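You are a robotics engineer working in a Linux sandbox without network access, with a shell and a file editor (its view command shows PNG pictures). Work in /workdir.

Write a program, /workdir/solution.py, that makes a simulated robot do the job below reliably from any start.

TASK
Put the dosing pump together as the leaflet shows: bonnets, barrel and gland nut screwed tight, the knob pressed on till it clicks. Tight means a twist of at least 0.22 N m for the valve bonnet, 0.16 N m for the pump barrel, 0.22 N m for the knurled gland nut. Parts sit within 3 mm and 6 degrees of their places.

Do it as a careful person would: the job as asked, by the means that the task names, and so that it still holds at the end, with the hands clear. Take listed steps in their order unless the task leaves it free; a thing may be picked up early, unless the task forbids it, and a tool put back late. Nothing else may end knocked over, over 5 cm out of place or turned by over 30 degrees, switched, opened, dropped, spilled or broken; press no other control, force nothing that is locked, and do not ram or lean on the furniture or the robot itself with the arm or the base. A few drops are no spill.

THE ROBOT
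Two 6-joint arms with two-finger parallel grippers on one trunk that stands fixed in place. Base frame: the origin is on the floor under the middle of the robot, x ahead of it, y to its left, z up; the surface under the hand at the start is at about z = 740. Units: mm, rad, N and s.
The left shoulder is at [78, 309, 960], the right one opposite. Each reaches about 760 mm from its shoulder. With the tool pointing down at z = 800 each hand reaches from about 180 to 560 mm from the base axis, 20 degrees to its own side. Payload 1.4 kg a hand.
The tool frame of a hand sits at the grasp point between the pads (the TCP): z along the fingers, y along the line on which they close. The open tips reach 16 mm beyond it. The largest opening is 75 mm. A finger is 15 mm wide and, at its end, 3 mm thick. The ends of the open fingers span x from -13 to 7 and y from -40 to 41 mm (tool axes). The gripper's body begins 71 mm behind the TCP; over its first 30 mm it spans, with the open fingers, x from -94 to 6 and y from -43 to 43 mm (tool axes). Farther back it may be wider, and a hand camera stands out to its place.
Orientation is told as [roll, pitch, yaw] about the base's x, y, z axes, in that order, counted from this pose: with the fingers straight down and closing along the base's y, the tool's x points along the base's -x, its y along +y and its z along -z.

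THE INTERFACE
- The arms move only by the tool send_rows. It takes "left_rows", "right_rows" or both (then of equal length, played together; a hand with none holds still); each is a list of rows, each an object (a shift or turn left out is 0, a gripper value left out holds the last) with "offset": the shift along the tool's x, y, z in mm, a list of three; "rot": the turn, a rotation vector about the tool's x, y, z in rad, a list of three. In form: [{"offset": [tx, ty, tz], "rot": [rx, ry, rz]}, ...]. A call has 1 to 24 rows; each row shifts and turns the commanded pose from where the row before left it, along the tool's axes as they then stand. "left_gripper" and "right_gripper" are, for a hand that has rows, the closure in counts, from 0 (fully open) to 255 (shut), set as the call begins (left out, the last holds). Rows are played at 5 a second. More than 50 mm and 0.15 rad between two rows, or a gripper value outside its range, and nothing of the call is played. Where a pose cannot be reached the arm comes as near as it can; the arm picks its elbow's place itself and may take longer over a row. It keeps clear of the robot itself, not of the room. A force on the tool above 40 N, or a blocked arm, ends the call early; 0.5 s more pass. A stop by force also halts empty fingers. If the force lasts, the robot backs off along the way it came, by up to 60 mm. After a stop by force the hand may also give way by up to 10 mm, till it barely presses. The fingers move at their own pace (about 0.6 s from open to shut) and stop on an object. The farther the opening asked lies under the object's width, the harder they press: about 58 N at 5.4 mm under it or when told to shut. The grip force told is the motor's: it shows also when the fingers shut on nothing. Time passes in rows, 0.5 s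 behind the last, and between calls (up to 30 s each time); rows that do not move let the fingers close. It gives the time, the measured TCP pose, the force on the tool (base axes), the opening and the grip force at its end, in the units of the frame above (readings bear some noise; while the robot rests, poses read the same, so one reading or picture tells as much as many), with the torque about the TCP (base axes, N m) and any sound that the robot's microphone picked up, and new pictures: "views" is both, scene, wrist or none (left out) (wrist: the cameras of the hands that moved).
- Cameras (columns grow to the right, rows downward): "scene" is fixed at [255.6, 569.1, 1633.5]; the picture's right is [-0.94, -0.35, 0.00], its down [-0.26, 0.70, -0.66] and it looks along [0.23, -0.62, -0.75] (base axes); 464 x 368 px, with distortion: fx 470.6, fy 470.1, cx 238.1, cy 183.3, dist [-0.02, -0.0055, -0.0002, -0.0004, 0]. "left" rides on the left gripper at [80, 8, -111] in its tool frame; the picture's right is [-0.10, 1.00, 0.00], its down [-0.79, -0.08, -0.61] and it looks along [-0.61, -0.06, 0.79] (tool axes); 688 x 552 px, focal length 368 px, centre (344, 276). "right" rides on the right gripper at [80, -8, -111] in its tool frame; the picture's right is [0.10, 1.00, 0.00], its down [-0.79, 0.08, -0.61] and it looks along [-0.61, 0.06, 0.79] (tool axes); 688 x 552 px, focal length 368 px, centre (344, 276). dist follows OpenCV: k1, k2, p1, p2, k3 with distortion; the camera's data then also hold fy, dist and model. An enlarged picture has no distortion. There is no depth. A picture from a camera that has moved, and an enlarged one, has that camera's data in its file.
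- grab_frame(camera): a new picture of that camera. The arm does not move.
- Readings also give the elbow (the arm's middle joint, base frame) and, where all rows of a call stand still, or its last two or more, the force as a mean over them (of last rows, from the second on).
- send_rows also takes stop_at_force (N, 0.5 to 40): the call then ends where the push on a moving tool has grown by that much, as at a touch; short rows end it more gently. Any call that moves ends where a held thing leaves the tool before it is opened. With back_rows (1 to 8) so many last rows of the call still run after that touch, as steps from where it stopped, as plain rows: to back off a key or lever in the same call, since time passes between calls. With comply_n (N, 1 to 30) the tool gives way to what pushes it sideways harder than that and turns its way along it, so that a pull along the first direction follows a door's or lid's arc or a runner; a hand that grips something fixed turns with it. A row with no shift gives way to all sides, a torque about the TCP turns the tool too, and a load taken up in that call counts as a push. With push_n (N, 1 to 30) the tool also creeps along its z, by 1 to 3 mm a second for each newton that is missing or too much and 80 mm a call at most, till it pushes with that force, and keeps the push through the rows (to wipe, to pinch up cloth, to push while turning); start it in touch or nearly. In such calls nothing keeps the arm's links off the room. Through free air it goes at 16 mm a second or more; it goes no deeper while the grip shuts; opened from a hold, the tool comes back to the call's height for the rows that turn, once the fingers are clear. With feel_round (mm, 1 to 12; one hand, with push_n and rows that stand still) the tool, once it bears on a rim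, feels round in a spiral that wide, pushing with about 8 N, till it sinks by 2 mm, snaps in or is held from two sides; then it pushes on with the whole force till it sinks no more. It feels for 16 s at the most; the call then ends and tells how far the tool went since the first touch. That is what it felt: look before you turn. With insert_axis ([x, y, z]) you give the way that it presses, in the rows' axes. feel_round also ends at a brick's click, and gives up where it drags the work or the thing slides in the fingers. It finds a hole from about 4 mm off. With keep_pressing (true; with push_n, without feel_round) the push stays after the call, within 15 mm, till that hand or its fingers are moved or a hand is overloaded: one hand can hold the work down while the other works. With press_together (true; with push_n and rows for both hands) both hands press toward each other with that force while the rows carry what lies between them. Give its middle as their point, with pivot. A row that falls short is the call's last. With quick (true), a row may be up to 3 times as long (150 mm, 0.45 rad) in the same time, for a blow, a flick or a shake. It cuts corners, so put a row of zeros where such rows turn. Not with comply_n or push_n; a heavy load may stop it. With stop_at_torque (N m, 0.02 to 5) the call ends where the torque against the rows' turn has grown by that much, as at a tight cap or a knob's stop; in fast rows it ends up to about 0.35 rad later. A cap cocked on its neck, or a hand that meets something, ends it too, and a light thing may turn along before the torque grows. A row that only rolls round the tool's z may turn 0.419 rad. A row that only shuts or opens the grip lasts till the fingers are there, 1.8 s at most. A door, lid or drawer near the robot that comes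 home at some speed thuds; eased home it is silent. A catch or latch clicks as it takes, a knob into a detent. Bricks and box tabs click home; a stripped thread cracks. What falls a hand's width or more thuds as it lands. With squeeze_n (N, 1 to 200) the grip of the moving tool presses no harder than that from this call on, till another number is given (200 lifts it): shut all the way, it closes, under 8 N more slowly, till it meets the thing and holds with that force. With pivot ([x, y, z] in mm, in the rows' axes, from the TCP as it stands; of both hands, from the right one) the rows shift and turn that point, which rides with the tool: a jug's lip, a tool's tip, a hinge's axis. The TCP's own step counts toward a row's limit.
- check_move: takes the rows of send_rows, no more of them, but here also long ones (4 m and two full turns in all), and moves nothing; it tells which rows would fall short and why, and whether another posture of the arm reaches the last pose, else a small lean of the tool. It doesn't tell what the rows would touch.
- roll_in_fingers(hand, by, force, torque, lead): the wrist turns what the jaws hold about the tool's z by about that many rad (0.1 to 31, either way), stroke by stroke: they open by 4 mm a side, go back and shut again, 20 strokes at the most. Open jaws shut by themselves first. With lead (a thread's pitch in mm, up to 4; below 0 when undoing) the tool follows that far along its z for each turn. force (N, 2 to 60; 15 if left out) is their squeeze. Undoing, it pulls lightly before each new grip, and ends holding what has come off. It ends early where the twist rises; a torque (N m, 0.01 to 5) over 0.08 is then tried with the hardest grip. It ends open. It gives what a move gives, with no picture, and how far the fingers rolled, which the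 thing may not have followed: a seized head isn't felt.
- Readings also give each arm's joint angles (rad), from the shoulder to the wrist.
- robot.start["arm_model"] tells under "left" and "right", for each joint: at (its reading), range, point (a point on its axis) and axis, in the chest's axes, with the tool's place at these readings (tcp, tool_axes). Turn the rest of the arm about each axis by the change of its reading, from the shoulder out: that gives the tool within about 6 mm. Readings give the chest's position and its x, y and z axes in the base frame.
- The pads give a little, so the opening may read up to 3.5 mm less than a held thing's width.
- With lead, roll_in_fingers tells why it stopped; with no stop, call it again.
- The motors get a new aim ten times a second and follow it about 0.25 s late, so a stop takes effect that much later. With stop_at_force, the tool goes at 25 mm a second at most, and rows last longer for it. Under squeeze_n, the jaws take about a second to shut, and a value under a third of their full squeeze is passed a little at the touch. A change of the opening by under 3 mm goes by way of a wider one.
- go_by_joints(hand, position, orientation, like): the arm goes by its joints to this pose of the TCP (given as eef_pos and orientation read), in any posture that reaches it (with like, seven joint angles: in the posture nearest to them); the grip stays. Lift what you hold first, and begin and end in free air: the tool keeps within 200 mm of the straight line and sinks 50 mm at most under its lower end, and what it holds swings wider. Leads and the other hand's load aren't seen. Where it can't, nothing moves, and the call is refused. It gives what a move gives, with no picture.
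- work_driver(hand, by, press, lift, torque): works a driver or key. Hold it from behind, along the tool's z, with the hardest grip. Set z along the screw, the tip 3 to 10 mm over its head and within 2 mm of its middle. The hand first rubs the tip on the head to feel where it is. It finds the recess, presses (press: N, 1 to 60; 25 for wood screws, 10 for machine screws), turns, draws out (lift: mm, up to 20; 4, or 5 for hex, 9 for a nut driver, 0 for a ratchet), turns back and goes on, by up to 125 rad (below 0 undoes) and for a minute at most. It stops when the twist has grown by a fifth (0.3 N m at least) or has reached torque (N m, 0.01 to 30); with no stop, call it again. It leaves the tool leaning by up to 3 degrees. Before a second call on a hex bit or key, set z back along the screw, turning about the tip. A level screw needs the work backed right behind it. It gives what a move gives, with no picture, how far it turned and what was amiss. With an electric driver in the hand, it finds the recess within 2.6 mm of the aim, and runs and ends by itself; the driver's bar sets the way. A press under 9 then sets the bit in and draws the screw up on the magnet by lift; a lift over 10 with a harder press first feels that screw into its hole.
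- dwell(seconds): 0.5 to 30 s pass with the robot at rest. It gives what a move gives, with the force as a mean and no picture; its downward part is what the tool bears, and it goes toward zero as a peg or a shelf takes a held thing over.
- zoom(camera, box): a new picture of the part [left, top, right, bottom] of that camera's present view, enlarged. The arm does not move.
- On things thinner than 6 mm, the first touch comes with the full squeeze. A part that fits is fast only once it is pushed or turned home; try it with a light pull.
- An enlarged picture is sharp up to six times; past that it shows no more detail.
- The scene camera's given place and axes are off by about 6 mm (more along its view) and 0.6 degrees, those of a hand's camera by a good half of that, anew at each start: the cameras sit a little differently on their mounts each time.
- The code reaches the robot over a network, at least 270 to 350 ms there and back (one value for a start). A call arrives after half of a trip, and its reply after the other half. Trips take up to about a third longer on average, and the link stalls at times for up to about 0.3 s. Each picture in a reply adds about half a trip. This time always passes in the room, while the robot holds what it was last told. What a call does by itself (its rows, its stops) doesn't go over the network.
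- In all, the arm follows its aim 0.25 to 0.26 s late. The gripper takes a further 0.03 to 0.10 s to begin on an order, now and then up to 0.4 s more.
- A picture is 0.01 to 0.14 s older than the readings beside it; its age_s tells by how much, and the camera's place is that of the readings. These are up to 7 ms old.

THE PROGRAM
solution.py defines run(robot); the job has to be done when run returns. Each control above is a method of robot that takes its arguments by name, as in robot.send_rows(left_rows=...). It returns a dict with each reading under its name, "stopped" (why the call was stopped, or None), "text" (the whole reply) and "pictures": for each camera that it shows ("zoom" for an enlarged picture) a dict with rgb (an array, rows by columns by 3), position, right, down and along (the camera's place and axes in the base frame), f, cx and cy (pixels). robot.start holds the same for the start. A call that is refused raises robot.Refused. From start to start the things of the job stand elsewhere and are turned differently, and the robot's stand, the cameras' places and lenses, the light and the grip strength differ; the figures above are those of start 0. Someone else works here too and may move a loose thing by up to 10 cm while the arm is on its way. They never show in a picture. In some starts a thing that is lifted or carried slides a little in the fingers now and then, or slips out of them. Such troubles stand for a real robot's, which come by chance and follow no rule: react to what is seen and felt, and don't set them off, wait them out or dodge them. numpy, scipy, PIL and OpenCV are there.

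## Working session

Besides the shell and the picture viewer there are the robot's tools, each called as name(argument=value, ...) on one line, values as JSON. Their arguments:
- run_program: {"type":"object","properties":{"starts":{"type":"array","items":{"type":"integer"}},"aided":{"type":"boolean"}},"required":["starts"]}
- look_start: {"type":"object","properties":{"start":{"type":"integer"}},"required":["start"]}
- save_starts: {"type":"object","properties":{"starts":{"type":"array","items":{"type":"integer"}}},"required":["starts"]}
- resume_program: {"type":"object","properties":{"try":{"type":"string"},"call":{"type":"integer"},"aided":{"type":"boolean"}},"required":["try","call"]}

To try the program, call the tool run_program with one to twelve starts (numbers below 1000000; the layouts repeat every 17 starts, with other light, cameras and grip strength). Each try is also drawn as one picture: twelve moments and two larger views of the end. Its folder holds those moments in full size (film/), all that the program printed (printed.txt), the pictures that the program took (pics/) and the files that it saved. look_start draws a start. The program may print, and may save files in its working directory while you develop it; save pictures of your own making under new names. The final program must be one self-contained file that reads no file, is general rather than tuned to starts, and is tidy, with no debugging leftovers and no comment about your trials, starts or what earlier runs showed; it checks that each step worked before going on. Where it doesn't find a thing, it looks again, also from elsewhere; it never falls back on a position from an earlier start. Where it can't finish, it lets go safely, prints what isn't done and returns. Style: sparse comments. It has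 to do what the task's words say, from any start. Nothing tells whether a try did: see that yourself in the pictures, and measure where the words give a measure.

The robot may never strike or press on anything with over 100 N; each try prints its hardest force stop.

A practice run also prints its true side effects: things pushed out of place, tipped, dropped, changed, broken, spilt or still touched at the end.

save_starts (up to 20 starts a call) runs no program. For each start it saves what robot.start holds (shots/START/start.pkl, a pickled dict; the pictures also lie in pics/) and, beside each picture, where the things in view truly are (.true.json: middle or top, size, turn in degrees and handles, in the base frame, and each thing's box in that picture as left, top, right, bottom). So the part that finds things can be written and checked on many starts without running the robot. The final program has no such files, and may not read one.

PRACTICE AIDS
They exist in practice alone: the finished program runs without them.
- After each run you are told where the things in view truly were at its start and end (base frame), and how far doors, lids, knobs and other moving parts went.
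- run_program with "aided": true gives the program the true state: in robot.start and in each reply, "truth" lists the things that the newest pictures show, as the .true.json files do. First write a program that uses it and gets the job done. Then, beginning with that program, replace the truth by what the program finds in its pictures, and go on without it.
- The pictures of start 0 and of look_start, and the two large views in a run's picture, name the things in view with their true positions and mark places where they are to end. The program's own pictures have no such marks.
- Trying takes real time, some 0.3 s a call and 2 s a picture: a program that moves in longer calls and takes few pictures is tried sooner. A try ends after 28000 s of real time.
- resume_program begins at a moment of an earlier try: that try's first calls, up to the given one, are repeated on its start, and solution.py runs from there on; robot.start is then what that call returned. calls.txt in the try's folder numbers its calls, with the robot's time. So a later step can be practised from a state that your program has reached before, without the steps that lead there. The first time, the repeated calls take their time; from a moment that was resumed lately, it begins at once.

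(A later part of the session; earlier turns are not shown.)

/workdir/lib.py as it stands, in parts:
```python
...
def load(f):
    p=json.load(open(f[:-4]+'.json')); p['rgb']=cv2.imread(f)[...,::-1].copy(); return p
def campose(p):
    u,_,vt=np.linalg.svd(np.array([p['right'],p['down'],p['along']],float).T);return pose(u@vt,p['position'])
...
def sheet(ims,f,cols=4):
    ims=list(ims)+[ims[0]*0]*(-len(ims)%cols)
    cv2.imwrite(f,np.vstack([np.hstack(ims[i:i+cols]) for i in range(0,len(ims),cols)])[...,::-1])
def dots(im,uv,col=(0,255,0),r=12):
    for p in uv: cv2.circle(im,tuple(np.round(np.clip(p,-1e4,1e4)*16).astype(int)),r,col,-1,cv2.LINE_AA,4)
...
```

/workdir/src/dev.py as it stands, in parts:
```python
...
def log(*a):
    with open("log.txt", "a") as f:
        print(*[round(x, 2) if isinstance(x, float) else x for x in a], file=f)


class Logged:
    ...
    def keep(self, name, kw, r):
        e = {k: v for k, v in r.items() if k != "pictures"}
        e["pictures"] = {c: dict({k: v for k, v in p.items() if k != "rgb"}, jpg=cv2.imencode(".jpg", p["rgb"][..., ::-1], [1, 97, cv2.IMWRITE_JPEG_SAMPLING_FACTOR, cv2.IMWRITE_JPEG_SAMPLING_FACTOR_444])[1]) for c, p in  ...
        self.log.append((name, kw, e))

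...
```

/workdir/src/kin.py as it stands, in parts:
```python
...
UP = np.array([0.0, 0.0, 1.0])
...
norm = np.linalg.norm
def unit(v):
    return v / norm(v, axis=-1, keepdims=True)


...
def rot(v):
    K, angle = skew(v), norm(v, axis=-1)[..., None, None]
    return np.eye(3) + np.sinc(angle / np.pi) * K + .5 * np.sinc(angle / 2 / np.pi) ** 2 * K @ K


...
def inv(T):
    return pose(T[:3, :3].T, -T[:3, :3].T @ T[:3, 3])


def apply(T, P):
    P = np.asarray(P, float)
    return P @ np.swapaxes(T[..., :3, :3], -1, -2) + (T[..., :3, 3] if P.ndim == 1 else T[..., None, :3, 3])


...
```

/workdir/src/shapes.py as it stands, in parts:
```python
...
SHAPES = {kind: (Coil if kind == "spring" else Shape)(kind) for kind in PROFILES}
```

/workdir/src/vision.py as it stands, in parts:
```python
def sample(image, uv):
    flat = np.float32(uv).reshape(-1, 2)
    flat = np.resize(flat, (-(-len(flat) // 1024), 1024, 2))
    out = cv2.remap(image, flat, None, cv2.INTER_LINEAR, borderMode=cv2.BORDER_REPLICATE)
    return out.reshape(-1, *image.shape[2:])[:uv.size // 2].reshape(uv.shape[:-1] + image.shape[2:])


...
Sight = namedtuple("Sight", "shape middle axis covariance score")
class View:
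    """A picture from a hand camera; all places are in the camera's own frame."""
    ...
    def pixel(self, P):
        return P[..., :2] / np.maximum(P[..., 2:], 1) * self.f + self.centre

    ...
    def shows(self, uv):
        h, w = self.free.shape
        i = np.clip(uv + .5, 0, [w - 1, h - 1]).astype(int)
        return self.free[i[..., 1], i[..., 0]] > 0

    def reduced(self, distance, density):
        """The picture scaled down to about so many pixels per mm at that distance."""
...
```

View /workdir/start0/pics/000_scene.png

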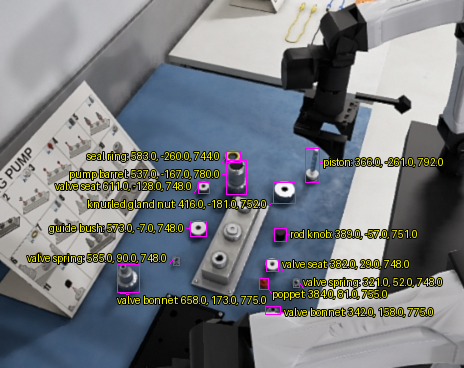

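run_program(starts=[1,3,7,8,9,16], aided=true)

```text
start 1: the program ran to its end; ended at 63 s after 21 calls; force stops 0; side effects: none; picture: runs/010_start1/film.png
truly, at the start (base frame, mm): valve seat middle [393.0, 61.0, 748.0], turned 171.0 degrees; poppet middle [348.0, 277.0, 755.0], turned -135.0 degrees; valve spring middle [445.0, 248.0, 751.0], turned 83.0 degrees; valve seat middle [301.0, 141.0, 748.0], turned 39.0 degrees; poppet middle [660.0, 126.0, 755.0], turned 126.0 degrees; valve spring middle [376.0, 386.0, 748.0], turned -106.0 degrees; seal ring middle [356.0, -25.0, 744.0], turned -138.0 degrees; piston middle [574.0, -50.0, 792.0], turned 69.0 degrees; guide bush middle [656.0, -216.0, 748.0], turned -131.0 degrees; valve bonnet middle [594.0, 86.0, 775.0], turned 88.0 degrees; valve bonnet middle [361.0, 126.0, 775.0], turned 77.0 degrees; pump barrel middle [451.0, -309.0, 780.0], turned 179.0 degrees; knurled gland nut middle [525.0, -247.0, 752.0], turned -3.0 degrees; rod knob middle [312.0, -178.0, 751.0], turned 23.0 degrees
truly, at the end (base frame, mm): valve seat middle [393.0, 61.0, 748.0], turned 171.0 degrees; poppet middle [348.0, 277.0, 755.0], turned -135.0 degrees; valve spring middle [445.0, 248.0, 751.0], turned 83.0 degrees; valve seat middle [301.0, 141.0, 748.0], turned 39.0 degrees; poppet middle [660.0, 126.0, 755.0], turned 126.0 degrees; valve spring middle [376.0, 386.0, 748.0], turned -106.0 degrees; seal ring middle [356.0, -25.0, 744.0], turned -138.0 degrees; piston middle [574.0, -50.0, 792.0], turned 69.0 degrees; guide bush middle [656.0, -216.0, 748.0], turned -131.0 degrees; valve bonnet middle [594.0, 86.0, 775.0], turned 88.0 degrees; valve bonnet middle [361.0, 126.0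, 775.0], turned 77.0 degrees; pump barrel middle [451.0, -309.0, 780.0], turned 179.0 degrees; knurled gland nut middle [525.0, -247.0, 752.0], turned -3.0 degrees; rod knob middle [312.0, -178.0, 751.0], turned 23.0 degrees

start 3: the program ran to its end; ended at 62 s after 19 calls; force stops 0; side effects: none; picture: runs/010_start3/film.png
truly, at the start (base frame, mm): valve seat middle [467.0, 116.0, 748.0], turned 145.0 degrees; poppet middle [446.0, -117.0, 755.0], turned 103.0 degrees; valve spring middle [293.0, 105.0, 748.0], turned -136.0 degrees; valve seat middle [514.0, 222.0, 748.0], turned 41.0 degrees; poppet middle [325.0, 29.0, 755.0], turned -141.0 degrees; valve spring middle [309.0, 75.0, 747.0], turned 114.0 degrees; seal ring middle [532.0, 157.0, 744.0], turned -14.0 degrees; piston middle [712.0, -46.0, 792.0], turned -100.0 degrees; guide bush middle [681.0, 31.0, 748.0], turned -51.0 degrees; valve bonnet middle [367.0, -148.0, 775.0], turned 60.0 degrees; valve bonnet middle [587.0, 34.0, 775.0], turned 108.0 degrees; pump barrel middle [567.0, -203.0, 780.0], turned -94.0 degrees; knurled gland nut middle [667.0, -291.0, 752.0], turned -151.0 degrees; rod knob middle [310.0, -28.0, 751.0], turned 19.0 degrees; leaflet middle [701.0, 251.0, 873.0], turned -49.0 degrees
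truly, at the end (base frame, mm): valve seat middle [467.0, 116.0, 748.0], turned 145.0 degrees; poppet middle [446.0, -117.0, 755.0], turned 103.0 degrees; valve spring middle [293.0, 105.0, 748.0], turned -136.0 degrees; valve seat middle [514.0, 222.0, 748.0], turned 41.0 degrees; poppet middle [325.0, 29.0, 755.0], turned -141.0 degrees; valve spring middle [309.0, 75.0, 747.0], turned 114.0 degrees; seal ring middle [532.0, 157.0, 744.0], turned -14.0 degrees; piston middle [712.0, -46.0, 792.0], turned -100.0 degrees; guide bush middle [681.0, 31.0, 748.0], turned -51.0 degrees; valve bonnet middle [367.0, -148.0, 775.0], turned 60.0 degrees; valve bonnet middle [587.0, 34.0, 775.0], turned 108.0 degrees; pump barrel middle [567.0, -203.0, 780.0], turned -94.0 degrees; knurled gland nut middle [667.0, -291.0, 752.0], turned -151.0 degrees; rod knob middle [310.0, -28.0, 751.0], turned 19.0 degrees

start 7: the program ran to its end; ended at 63 s after 19 calls; force stops 0; side effects: none; picture: runs/010_start7/film.png
truly, at the start (base frame, mm): valve seat middle [673.0, 303.0, 748.0], turned -1.0 degrees; poppet middle [369.0, 159.0, 755.0], turned 132.0 degrees; valve spring middle [311.0, 177.0, 748.0], turned -74.0 degrees; valve seat middle [360.0, 390.0, 748.0], turned -100.0 degrees; poppet middle [336.0, 234.0, 755.0], turned 41.0 degrees; valve spring middle [442.0, 101.0, 756.0], turned 104.0 degrees; seal ring middle [424.0, -260.0, 744.0], turned -2.0 degrees; piston middle [576.0, -212.0, 792.0], turned -90.0 degrees; guide bush middle [549.0, -281.0, 748.0], turned 60.0 degrees; valve bonnet middle [348.0, 458.0, 775.0], turned -20.0 degrees; valve bonnet middle [614.0, 214.0, 775.0], turned -177.0 degrees; pump barrel middle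 [569.0, -106.0, 780.0], turned 108.0 degrees; knurled gland nut middle [352.0, -67.0, 752.0], turned 132.0 degrees; rod knob middle [614.0, -14.0, 751.0], turned -144.0 degrees
truly, at the end (base frame, mm): valve seat middle [673.0, 303.0, 748.0], turned -1.0 degrees; poppet middle [369.0, 159.0, 755.0], turned 132.0 degrees; valve spring middle [311.0, 177.0, 748.0], turned -74.0 degrees; valve seat middle [360.0, 390.0, 748.0], turned -100.0 degrees; poppet middle [336.0, 234.0, 755.0], turned 41.0 degrees; valve spring middle [442.0, 101.0, 756.0], turned 104.0 degrees; seal ring middle [424.0, -260.0, 744.0], turned -2.0 degrees; piston middle [576.0, -212.0, 792.0], turned -90.0 degrees; guide bush middle [549.0, -281.0, 748.0], turned 60.0 degrees; valve bonnet middle [348.0, 458.0, 775.0], turned -20.0 degrees; valve bonnet middle [614.0, 214.0, 775.0], turned -177.0 degrees; pump barrel middle [569.0, -106.0, 780.0], turned 108.0 degrees; knurled gland nut middle [352.0, -67.0, 752.0], turned 132.0 degrees; rod knob middle [614.0, -14.0, 751.0], turned -144.0 degrees

start 8: the program ran to its end; ended at 20 s after 7 calls; force stops 0; side effects: none; picture: runs/010_start8/film.png
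truly, at the start (base frame, mm): valve seat middle [371.0, -62.0, 748.0], turned 82.0 degrees; poppet middle [428.0, -111.0, 755.0], turned -179.0 degrees; valve spring middle [592.0, 32.0, 747.0], turned -90.0 degrees; valve seat middle [384.0, 243.0, 748.0], turned 175.0 degrees; poppet middle [567.0, -123.0, 755.0], turned 2.0 degrees; valve spring middle [330.0, -13.0, 748.0], turned -76.0 degrees; seal ring middle [308.0, -126.0, 744.0], turned 69.0 degrees; piston middle [509.0, -408.0, 792.0], turned -82.0 degrees; guide bush middle [405.0, -321.0, 748.0], turned -83.0 degrees; valve bonnet middle [620.0, 87.0, 775.0], turned 58.0 degrees; valve bonnet middle [616.0, -147.0, 775.0], turned -81.0 degrees; pump barrel middle [296.0, -277.0, 780.0], turned -164.0 degrees; knurled gland nut middle [440.0, -574.0, 752.0], turned 70.0 degrees; rod knob middle [489.0, -342.0, 751.0], turned 132.0 degrees
truly, at the end (base frame, mm): valve seat middle [371.0, -62.0, 748.0], turned 82.0 degrees; poppet middle [428.0, -111.0, 755.0], turned -179.0 degrees; valve spring middle [592.0, 32.0, 747.0], turned -90.0 degrees; valve seat middle [384.0, 243.0, 748.0], turned 175.0 degrees; poppet middle [567.0, -123.0, 755.0], turned 2.0 degrees; valve spring middle [330.0, -13.0, 748.0], turned -76.0 degrees; seal ring middle [308.0, -126.0, 744.0], turned 69.0 degrees; piston middle [509.0, -408.0, 792.0], turned -82.0 degrees; guide bush middle [405.0, -321.0, 748.0], turned -83.0 degrees; valve bonnet middle [620.0, 87.0, 775.0], turned 58.0 degrees; valve bonnet middle [616.0, -147.0, 775.0], turned -81.0 degrees; pump barrel middle [296.0, -277.0, 780.0], turned -164.0 degrees; knurled gland nut middle [440.0, -574.0, 752.0], turned 70.0 degrees; rod knob middle [489.0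, -342.0, 751.0], turned 132.0 degrees
^^^^^^^^^^^^^^^^^^^^^^^^^^^^^^^^^^^^^^^^^^^^^^^^^^^^^^^^^^^^^^^^^^^^^^^^^^^^^^^^^^^^^^^^^^^^^^^^^^^^^^^^^^^^^^^^^^^^^^^^^^^^
  File "solution.py", line 808, in go
    def go(a, T, **kw): a.follow(np.linspace(a.q, a.rig.joints(T)[0], 30), **kw)
                        ~~~~~~~~^^^^^^^^^^^^^^^^^^^^^^^^^^^^^^^^^^^^^^^^^^^^^^^^
  File "solution.py", line 726, in follow
    self.send(self.lead(self.paced(path, speed, final)), **options)
    ~~~~~~~~~^^^^^^^^^^^^^^^^^^^^^^^^^^^^^^^^^^^^^^^^^^^^^^^^^^^^^^
  File "solution.py", line 701, in send
    raise Trouble(f"the {self.hand} arm was stopped: {self.reply['stopped'] or 'out of reach'}")
<run_path>.Trouble: the right arm was stopped: out of reach

start 9: the program ran to its end; ended at 61 s after 20 calls; force stops 0; side effects: none; picture: runs/010_start9/film.png
truly, at the start (base frame, mm): valve seat middle [375.0, 286.0, 748.0], turned 92.0 degrees; poppet middle [362.0, 175.0, 755.0], turned 103.0 degrees; valve spring middle [535.0, 148.0, 766.0], turned 13.0 degrees; valve seat middle [610.0, 293.0, 748.0], turned 155.0 degrees; poppet middle [676.0, 157.0, 755.0], turned -136.0 degrees; valve spring middle [432.0, 138.0, 748.0], turned -117.0 degrees; seal ring middle [354.0, 99.0, 744.0], turned 173.0 degrees; piston middle [341.0, -214.0, 792.0], turned 167.0 degrees; guide bush middle [581.0, -176.0, 748.0], turned -19.0 degrees; valve bonnet middle [602.0, 91.0, 775.0], turned -133.0 degrees; valve bonnet middle [633.0, -22.0, 775.0], turned 177.0 degrees; pump barrel middle [437.0, -311.0, 780.0], turned -96.0 degrees; knurled gland nut middle [483.0, -452.0, 752.0], turned 164.0 degrees; rod knob middle [378.0, -98.0, 751.0], turned 109.0 degrees
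truly, at the end (base frame, mm): valve seat middle [375.0, 286.0, 748.0], turned 92.0 degrees; poppet middle [362.0, 175.0, 755.0], turned 103.0 degrees; valve spring middle [535.0, 148.0, 766.0], turned 13.0 degrees; valve seat middle [610.0, 293.0, 748.0], turned 155.0 degrees; poppet middle [676.0, 157.0, 755.0], turned -136.0 degrees; valve spring middle [432.0, 138.0, 748.0], turned -117.0 degrees; seal ring middle [354.0, 99.0, 744.0], turned 173.0 degrees; piston middle [341.0, -214.0, 792.0], turned 167.0 degrees; guide bush middle [581.0, -176.0, 748.0], turned -19.0 degrees; valve bonnet middle [602.0, 91.0, 775.0], turned -133.0 degrees; valve bonnet middle [633.0, -22.0, 775.0], turned 177.0 degrees; pump barrel middle [437.0, -311.0, 780.0], turned -96.0 degrees; knurled gland nut middle [483.0, -452.0, 752.0], turned 164.0 degrees; rod knob middle [378.0, -98.0, 751.0], turned 109.0 degrees

start 16: the program ran to its end; ended at 61 s after 19 calls; force stops 0; side effects: none; picture: runs/010_start16/film.png
truly, at the start (base frame, mm): valve seat middle [382.0, 245.0, 748.0], turned -140.0 degrees; poppet middle [622.0, 174.0, 755.0], turned 133.0 degrees; valve spring middle [525.0, 45.0, 756.0], turned 117.0 degrees; valve seat middle [353.0, 167.0, 748.0], turned 25.0 degrees; poppet middle [570.0, 190.0, 755.0], turned -46.0 degrees; valve spring middle [473.0, 499.0, 748.0], turned -117.0 degrees; seal ring middle [370.0, 108.0, 744.0], turned -8.0 degrees; piston middle [690.0, -287.0, 792.0], turned 148.0 degrees; guide bush middle [577.0, 110.0, 748.0], turned 150.0 degrees; valve bonnet middle [687.0, 339.0, 775.0], turned -132.0 degrees; valve bonnet middle [628.0, 239.0, 775.0], turned -22.0 degrees; pump barrel middle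 [494.0, -246.0, 780.0], turned -54.0 degrees; knurled gland nut middle [331.0, 30.0, 752.0], turned 2.0 degrees; rod knob middle [590.0, -137.0, 751.0], turned 118.0 degrees
truly, at the end (base frame, mm): valve seat middle [382.0, 245.0, 748.0], turned -140.0 degrees; poppet middle [622.0, 174.0, 755.0], turned 133.0 degrees; valve spring middle [525.0, 45.0, 756.0], turned 117.0 degrees; valve seat middle [353.0, 167.0, 748.0], turned 25.0 degrees; poppet middle [570.0, 190.0, 755.0], turned -46.0 degrees; valve spring middle [473.0, 499.0, 748.0], turned -117.0 degrees; seal ring middle [370.0, 108.0, 744.0], turned -8.0 degrees; piston middle [690.0, -287.0, 792.0], turned 148.0 degrees; guide bush middle [577.0, 110.0, 748.0], turned 150.0 degrees; valve bonnet middle [687.0, 339.0, 775.0], turned -132.0 degrees; valve bonnet middle [628.0, 239.0, 775.0], turned -22.0 degrees; pump barrel middle [494.0, -246.0, 780.0], turned -54.0 degrees; knurled gland nut middle [331.0, 30.0, 752.0], turned 2.0 degrees; rod knob middle [590.0, -137.0, 751.0], turned 118.0 degrees
```

```bash
cd /workdir; cat lib.py
python - <<'E'
import pickle
L=pickle.load(open('runs/010_start8/log.pkl','rb'))
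for n,kw,e in L[-2:]:
    print(n, len(kw.get('right_rows',[])), e['text'][:1800])
L=pickle.load(open('runs/010_start3/log.pkl','rb'))
print([ (n,round(e['t'],1)) for n,kw,e in L])
print(L[3][2]['truth'][:2])
E
cat runs/010_start*/log.txt | tr '\n' ' '
```

```text
import sys,json,glob,pickle,time,os
for _m in os.environ.get('MODS','kin shapes vision').split(): exec(compile(open(f'/workdir/src/{_m}.py').read(),f'src/{_m}.py','exec'))
np.set_printoptions(precision=2,suppress=True,linewidth=200)
def load(f):
    p=json.load(open(f[:-4]+'.json')); p['rgb']=cv2.imread(f)[...,::-1].copy(); return p
def campose(p):
    u,_,vt=np.linalg.svd(np.array([p['right'],p['down'],p['along']],float).T);return pose(u@vt,p['position'])
def rdg(r,h): return pose(Rotation.from_euler("xyz", r[h + "_orientation"]).as_matrix() @ DOWN, r[h + "_eef_pos"])
def sheet(ims,f,cols=4):
    ims=list(ims)+[ims[0]*0]*(-len(ims)%cols)
    cv2.imwrite(f,np.vstack([np.hstack(ims[i:i+cols]) for i in range(0,len(ims),cols)])[...,::-1])
def dots(im,uv,col=(0,255,0),r=12):
    for p in uv: cv2.circle(im,tuple(np.round(np.clip(p,-1e4,1e4)*16).astype(int)),r,col,-1,cv2.LINE_AA,4)
RUNS=sorted(glob.glob('/workdir/runs/00[78]_start*'),key=lambda s:int(s.split('start')[1]))
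send_rows 12 t: 17.3
left_eef_pos: [200.1, 565.4, 991.6]
left_orientation: [0.009, -0.012, 1.1]
left_ft_force: [-0.7, -2.4, -0.3]
left_mean force: [-0.93, -1.62, -0.73]
left_wrist_torque: [0.03, 0.03, 0.01]
left_gripper_width: 74.8
left_finger_force: 0.1
left_joint angles: [-1.082, 0.267, 0.0, 1.475, 1.389, 1.58, 0.017]
left_elbow: [101.7, 380.3, 1214.7]
right_eef_pos: [454.9, -576.8, 1005.5]
right_orientation: [-0.004, -0.323, -0.627]
right_ft_force: [-1.5, 1.6, -0.8]
right_mean force: [-1.75, 1.26, -0.52]
right_wrist_torque: [0.01, 0.02, 0.04]
right_gripper_width: 74.8
right_finger_force: 0.2
right_joint angles: [-0.609, 0.915, 0.0, 0.374, 1.532, 1.58, 0.016]
right_elbow: [248.0, -428.1, 1119.5]
right joints allow a turn about the tool's z of: [2.094, -2.094]
chest position: [0.1, -0.1, 960.0]
chest axes: [[1.0, 0.0, 0.0], [0.0, 1.0, 0.0], [0.0, 0.0, 1.0]]
send_rows 16 t: 20.0
left_eef_pos: [200.0, 565.7, 991.7]
left_orientation: [0.009, -0.012, 1.102]
left_ft_force: [-0.4, -1.3, -1.0]
left_wrist_torque: [0.0, 0.03, 0.03]
left_gripper_width: 74.8
left_finger_force: 0.0
left_joint angles: [-1.084, 0.267, 0.0, 1.473, 1.389, 1.58, 0.017]
left_elbow: [101.7, 380.3, 1214.7]
right_eef_pos: [536.2, -383.2, 992.7]
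right_orientation: [0.005, -0.295, -0.197]
right_ft_force: [-1.6, 0.0, 0.6]
right_wrist_torque: [-0.03, 0.01, 0.01]
right_gripper_width: 74.8
right_finger_force: 0.1
right_joint angles: [-0.175, 0.955, 0.0, 0.347, 1.545, 1.573, 0.021]
right_elbow: [291.5, -341.6, 1114.1]
right hand out of reach, approached as far as the arm can: row 8 (row 8: joint 4 at its end (1 is at the shoulder); short by 20.0 mm and 0.035 rad)
right joints allow a turn about the tool's z of: [2.094, -2.094]
chest position: [0.1, -0.1, 960.0]
chest axes: [[1.0, 0.0001, 0.0], [-0.0001, 1.0, 0.0], [0.0, 0.0, 1.0]]
True True True True True True True True True True True Traceback (most recent call last):
  File "<stdin>", line 6, in <module>
KeyError: 't'
```

```bash
cd /workdir; cat >> lib.py <<'E'
def unjpg(p):
    if 'rgb' not in p: p['rgb']=cv2.imdecode(p['jpg'],1)[...,::-1].copy()
    return p
def getlog(run):
    L=pickle.load(open(glob.glob(f'/workdir/runs/{run}/log.pkl')[0],'rb'))
    return L
E
cat > z1.py <<'E'
from lib import *
ims=[]
for s in (1,3,7,9,16):
    L=getlog(f'010_start{s}')
    z=[e for n,kw,e in L if n=='zoom']
    k=0
    for n,kw,e in L:
        if n=='zoom':
            p=unjpg(e['pictures']['zoom']); b=kw['box']
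            if b[2]-b[0]>260: continue
            ims.append(cv2.putText(cv2.resize(p['rgb'][76:476,144:544],(200,200),interpolation=cv2.INTER_AREA),f'{s} {b[2]-b[0]}',(2,12),0,.4,(255,255,0)))
print(len(ims))
sheet(ims[:24],'v/a.png',6)
print([e['truth'] for n,kw,e in L if 'truth' in e][3][:1])
E
python z1.py
```

```text
13
[{'name': 'valve seat', 'centre': [382.0, 245.0, 748.0], 'size': [28.0, 28.0, 17.0], 'yaw': -140.0, 'tilt': 0, 'foot_top_z': [740.0, 757.0]}]
```

View /workdir/v/a.png

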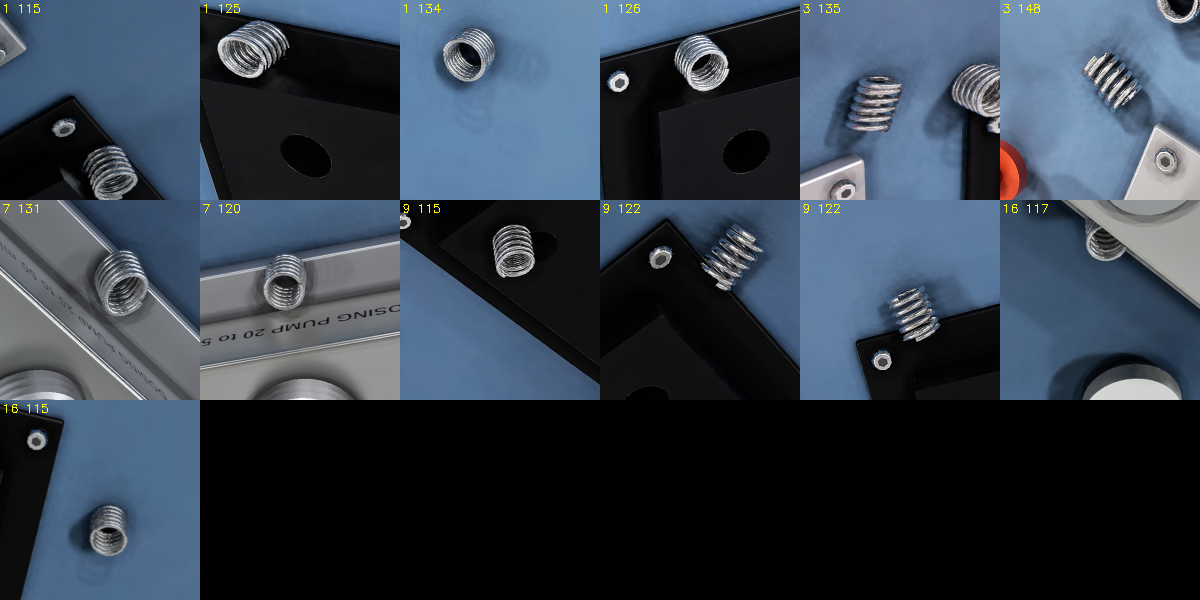

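```bash
cd /workdir; cat > z1.py <<'E'
from lib import *
Z=[]
for s in (1,3,7,9,16):
    for n,kw,e in getlog(f'010_start{s}'):
        if n=='zoom' and kw['box'][2]-kw['box'][0]<260: Z.append(unjpg(e['pictures']['zoom']))
pickle.dump(Z,open('v/springs.pkl','wb'))
ims=[]
for i,(u,v) in ((4,(75,103)),(5,(110,80)),(9,(133,58)),(2,(68,53)),(1,(52,50)),(8,(114,50))):
    u,v=144+2*u,76+2*v
    ims.append(cv2.resize(Z[i]['rgb'][v-80:v+80,u-80:u+80],(400,400),interpolation=cv2.INTER_CUBIC))
sheet(ims,'v/a.png',3)
E
python z1.py
```

```text
(no output)
```

View /workdir/v/a.png

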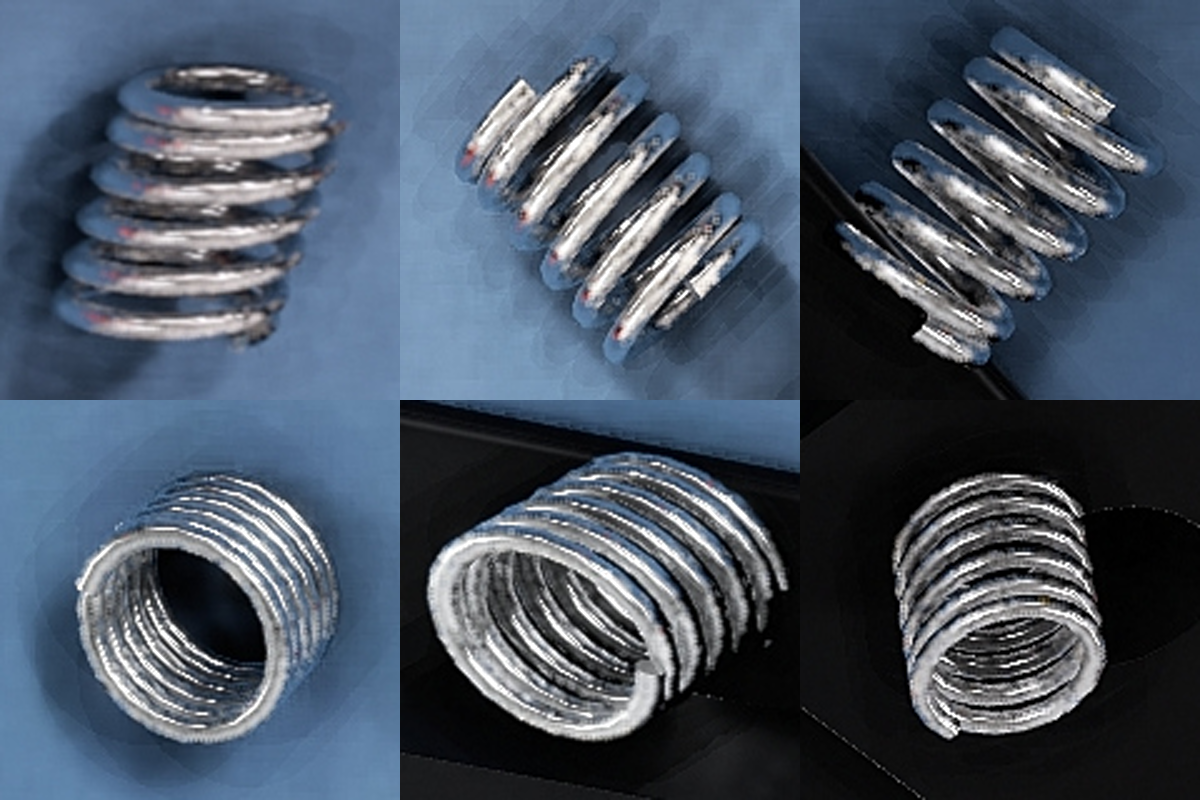

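```bash
cd /workdir; cat > src/coil.py <<'E'


COIL_TURNS = np.linspace(0, 6, 1200)
COIL_RISE = np.interp(COIL_TURNS, [0, 1, 5, 6], [-7.15, -5.45, 5.45, 7.15])
DENSITY, HALF = 4, 48


def wire_bands(image):
    bands = cv2.GaussianBlur(image, (0, 0), .9) - cv2.GaussianBlur(image, (0, 0), 3)
    return bands / np.sqrt(cv2.GaussianBlur(bands ** 2, (0, 0), 5) + .04 ** 2)


def draw_coil(axis, phase, distance, scale):
    """The spring's wire as it shows straight ahead, light along its middle and dark at its sides."""
    x = unit(np.cross([1e-3, 1e-4, 1], axis))
    a = (2 * np.pi * COIL_TURNS + phase)[:, None]
    P = 6.15 * (np.cos(a) * x + np.sin(a) * np.cross(axis, x)) + COIL_RISE[:, None] * axis
    uv = P[:, :2] / (1 + P[:, 2:] / distance)
    across, t = unit(np.gradient(uv, axis=0) + 1e-9)[:, ::-1] * [1, -1], np.linspace(-1, 1, 11)
    order = np.argsort(-P[:, 2])
    i = np.int32(np.clip((uv[order, None] + .95 * t[:, None] * across[order, None]) * DENSITY * scale + HALF + .5, 0, 2 * HALF))
    image = np.full((2 * HALF + 1,) * 2, .3, np.float32)
    image[i[..., 1], i[..., 0]] = 1 - t ** 2
    return wire_bands(image * .6)


def fit_coil(view, middle, axes, slack, clear=None):
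    """Match the spring's wire near a place, starting from each of these axes."""
    distance, ray = norm(middle), unit(middle)
    R = rot(unit(np.cross(UP, ray) + 1e-12) * np.arccos(ray[2]))
    n = HALF + int(slack * DENSITY) + 2
    grid = np.stack(np.meshgrid(*[np.arange(-n, n + 1) / DENSITY] * 2), -1) @ R[:, :2].T + middle
    view = view.reduced(middle[2], 1.3 * DENSITY)
    uv = view.pixel(grid)
    seen = np.float32(view.shows(uv) if clear is None else view.shows(uv) & clear(grid))
    patch = wire_bands(sample(np.sqrt(view.rgb[..., 0] / 255), uv)) * cv2.erode(seen, np.ones((5, 5)))

    def match(axis, phase, scale, low, high):
        drawn = draw_coil(axis, phase, distance, scale)
        window = (slice(low[1], high[1] + 2 * HALF + 1), slice(low[0], high[0] + 2 * HALF + 1))
        shown = np.maximum(cv2.matchTemplate(seen[window], drawn ** 2, cv2.TM_CCORR) / (drawn ** 2).sum(), .6)
        fit = cv2.matchTemplate(patch[window], drawn, cv2.TM_CCORR) / (drawn ** 2).sum() / np.sqrt(shown)
        return fit.max(), low + cv2.minMaxLoc(fit)[3]

    last = np.full(2, 2 * (n - HALF))
    starts = [(*match(axis, phase, 1, last * 0, last), axis, phase, 1)
              for axis in np.reshape(axes, (-1, 3)) @ R for phase in np.arange(8) * np.pi / 4]
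    fits = []
    for best in sorted(starts, key=lambda s: -s[0])[:4]:
        for step in (.16, .08, .08, .04, .04, .02):
            for change in np.vstack([np.eye(5), -np.eye(5)]) * step:
                _, at, axis, phase, scale = best
                trial = unit(axis + change[:3]), phase + 4 * change[3], scale + .3 * change[4]
                best = max(best, (*match(*trial, np.maximum(at - 3, 0), np.minimum(at + 3, last)), *trial), key=lambda s: s[0])
        fits.append(best)
    score, at, axis, _, scale = max(fits, key=lambda s: s[0])
    middle = (middle + R[:, :2] @ (at - last / 2) / DENSITY) / scale
    covariance = block_diag(np.eye(3) * .35 ** 2 + np.outer(ray, ray) * (.03 * distance) ** 2, np.eye(3) * .06 ** 2)
    return Sight(SHAPES["spring"], middle, R @ axis, covariance, score)
E
cat > z2.py <<'E'
import os; os.environ['MODS']='kin shapes vision coil'
from lib import *
ims=[]
for s in (1,3,7,9,16):
    L=getlog(f'010_start{s}')
    T0={tuple(t['centre']):t for n,kw,e in L for t in e.get('truth',[]) if 'spring' in t['name']}
    for n,kw,e in L:
        if n=='zoom' and kw['box'][2]-kw['box'][0]<260:
            p=unjpg(e['pictures']['zoom']);C=campose(p)
            v=View(p['rgb'],p['f'],np.array([p['cx'],p['cy']])-.5,np.ones(p['rgb'].shape[:2],np.uint8),[80,108,139])
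            cs=[apply(inv(C),c) for c in T0]; m=min(cs,key=lambda c:norm(v.pixel(c)-[344,276]))
            up=C[2,:3]
            axes=[UP]+[[np.cos(a),np.sin(a),0] for a in np.arange(12)*np.pi/12]
            t=time.time();r=fit_coil(v,m,np.array(axes)@C[:3,:3],40);t=time.time()-t
            r2=fit_coil(v,r.middle,[r.axis],3)
            # false
            im=p['rgb'].copy()
            for z in(-8,8):
                x=unit(np.cross(r2.axis,[0,0,1]));a=np.linspace(0,6.28,40)[:,None]
                dots(im,v.pixel(r2.middle+z*r2.axis+7*(np.cos(a)*x+np.sin(a)*np.cross(r2.axis,x))),r=12)
            u,w=np.clip(v.pixel(r2.middle),80,[600,470]).astype(int)
            ims.append(cv2.resize(im[w-80:w+80,u-80:u+80],(200,200)))
            v.rgb[max(w-60,0):w+60,u-60:u+60]=v.rgb[w,u-70]; v.smaller={}
            f=fit_coil(v,m,np.array(axes)@C[:3,:3],40)
            print(s,'%.2f %.2f false %.2f'%(r.score,r2.score,f.score),'d %.0f %.0f %.0f'%(norm(m),norm(r.middle),norm(r2.middle)),C[:3,:3]@r2.axis,'%.1fs'%t)
sheet(ims,'v/a.png',7)
E
export OMP_NUM_THREADS=1; python z2.py
```

```text
1 0.68 0.70 false 0.20 d 487 492 492 [ 0.01 -0.02  1.  ] 3.0s
1 0.67 0.67 false 0.19 d 427 432 434 [ 0.08 -0.05  1.  ] 1.8s
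1 0.69 0.69 false 0.10 d 352 361 363 [ 0.04 -0.    1.  ] 2.5s
1 0.69 0.69 false 0.15 d 367 378 378 [0.09 0.04 1.  ] 2.0s
3 0.60 0.63 false 0.62 d 411 404 392 [ 0.92  0.39 -0.02] 2.3s
3 0.74 0.74 false 0.63 d 344 346 354 [0.01 0.16 0.99] 2.2s
7 0.53 0.53 false 0.20 d 400 410 410 [-0.02  0.04  1.  ] 2.3s
7 0.61 0.61 false 0.15 d 354 365 365 [ 0.03 -0.01  1.  ] 2.1s
9 0.78 0.79 false 0.12 d 434 437 439 [0.06 0.03 1.  ] 2.0s
9 0.60 0.62 false 0.19 d 418 411 413 [0.97 0.15 0.16] 2.0s
9 0.60 0.67 false 0.17 d 352 350 350 [0.95 0.18 0.25] 2.1s
16 0.31 0.30 false 0.14 d 381 406 401 [ 0.08 -0.03  1.  ] 2.4s
16 0.57 0.56 false 0.16 d 380 402 402 [-0.02 -0.    1.  ] 2.4s
```

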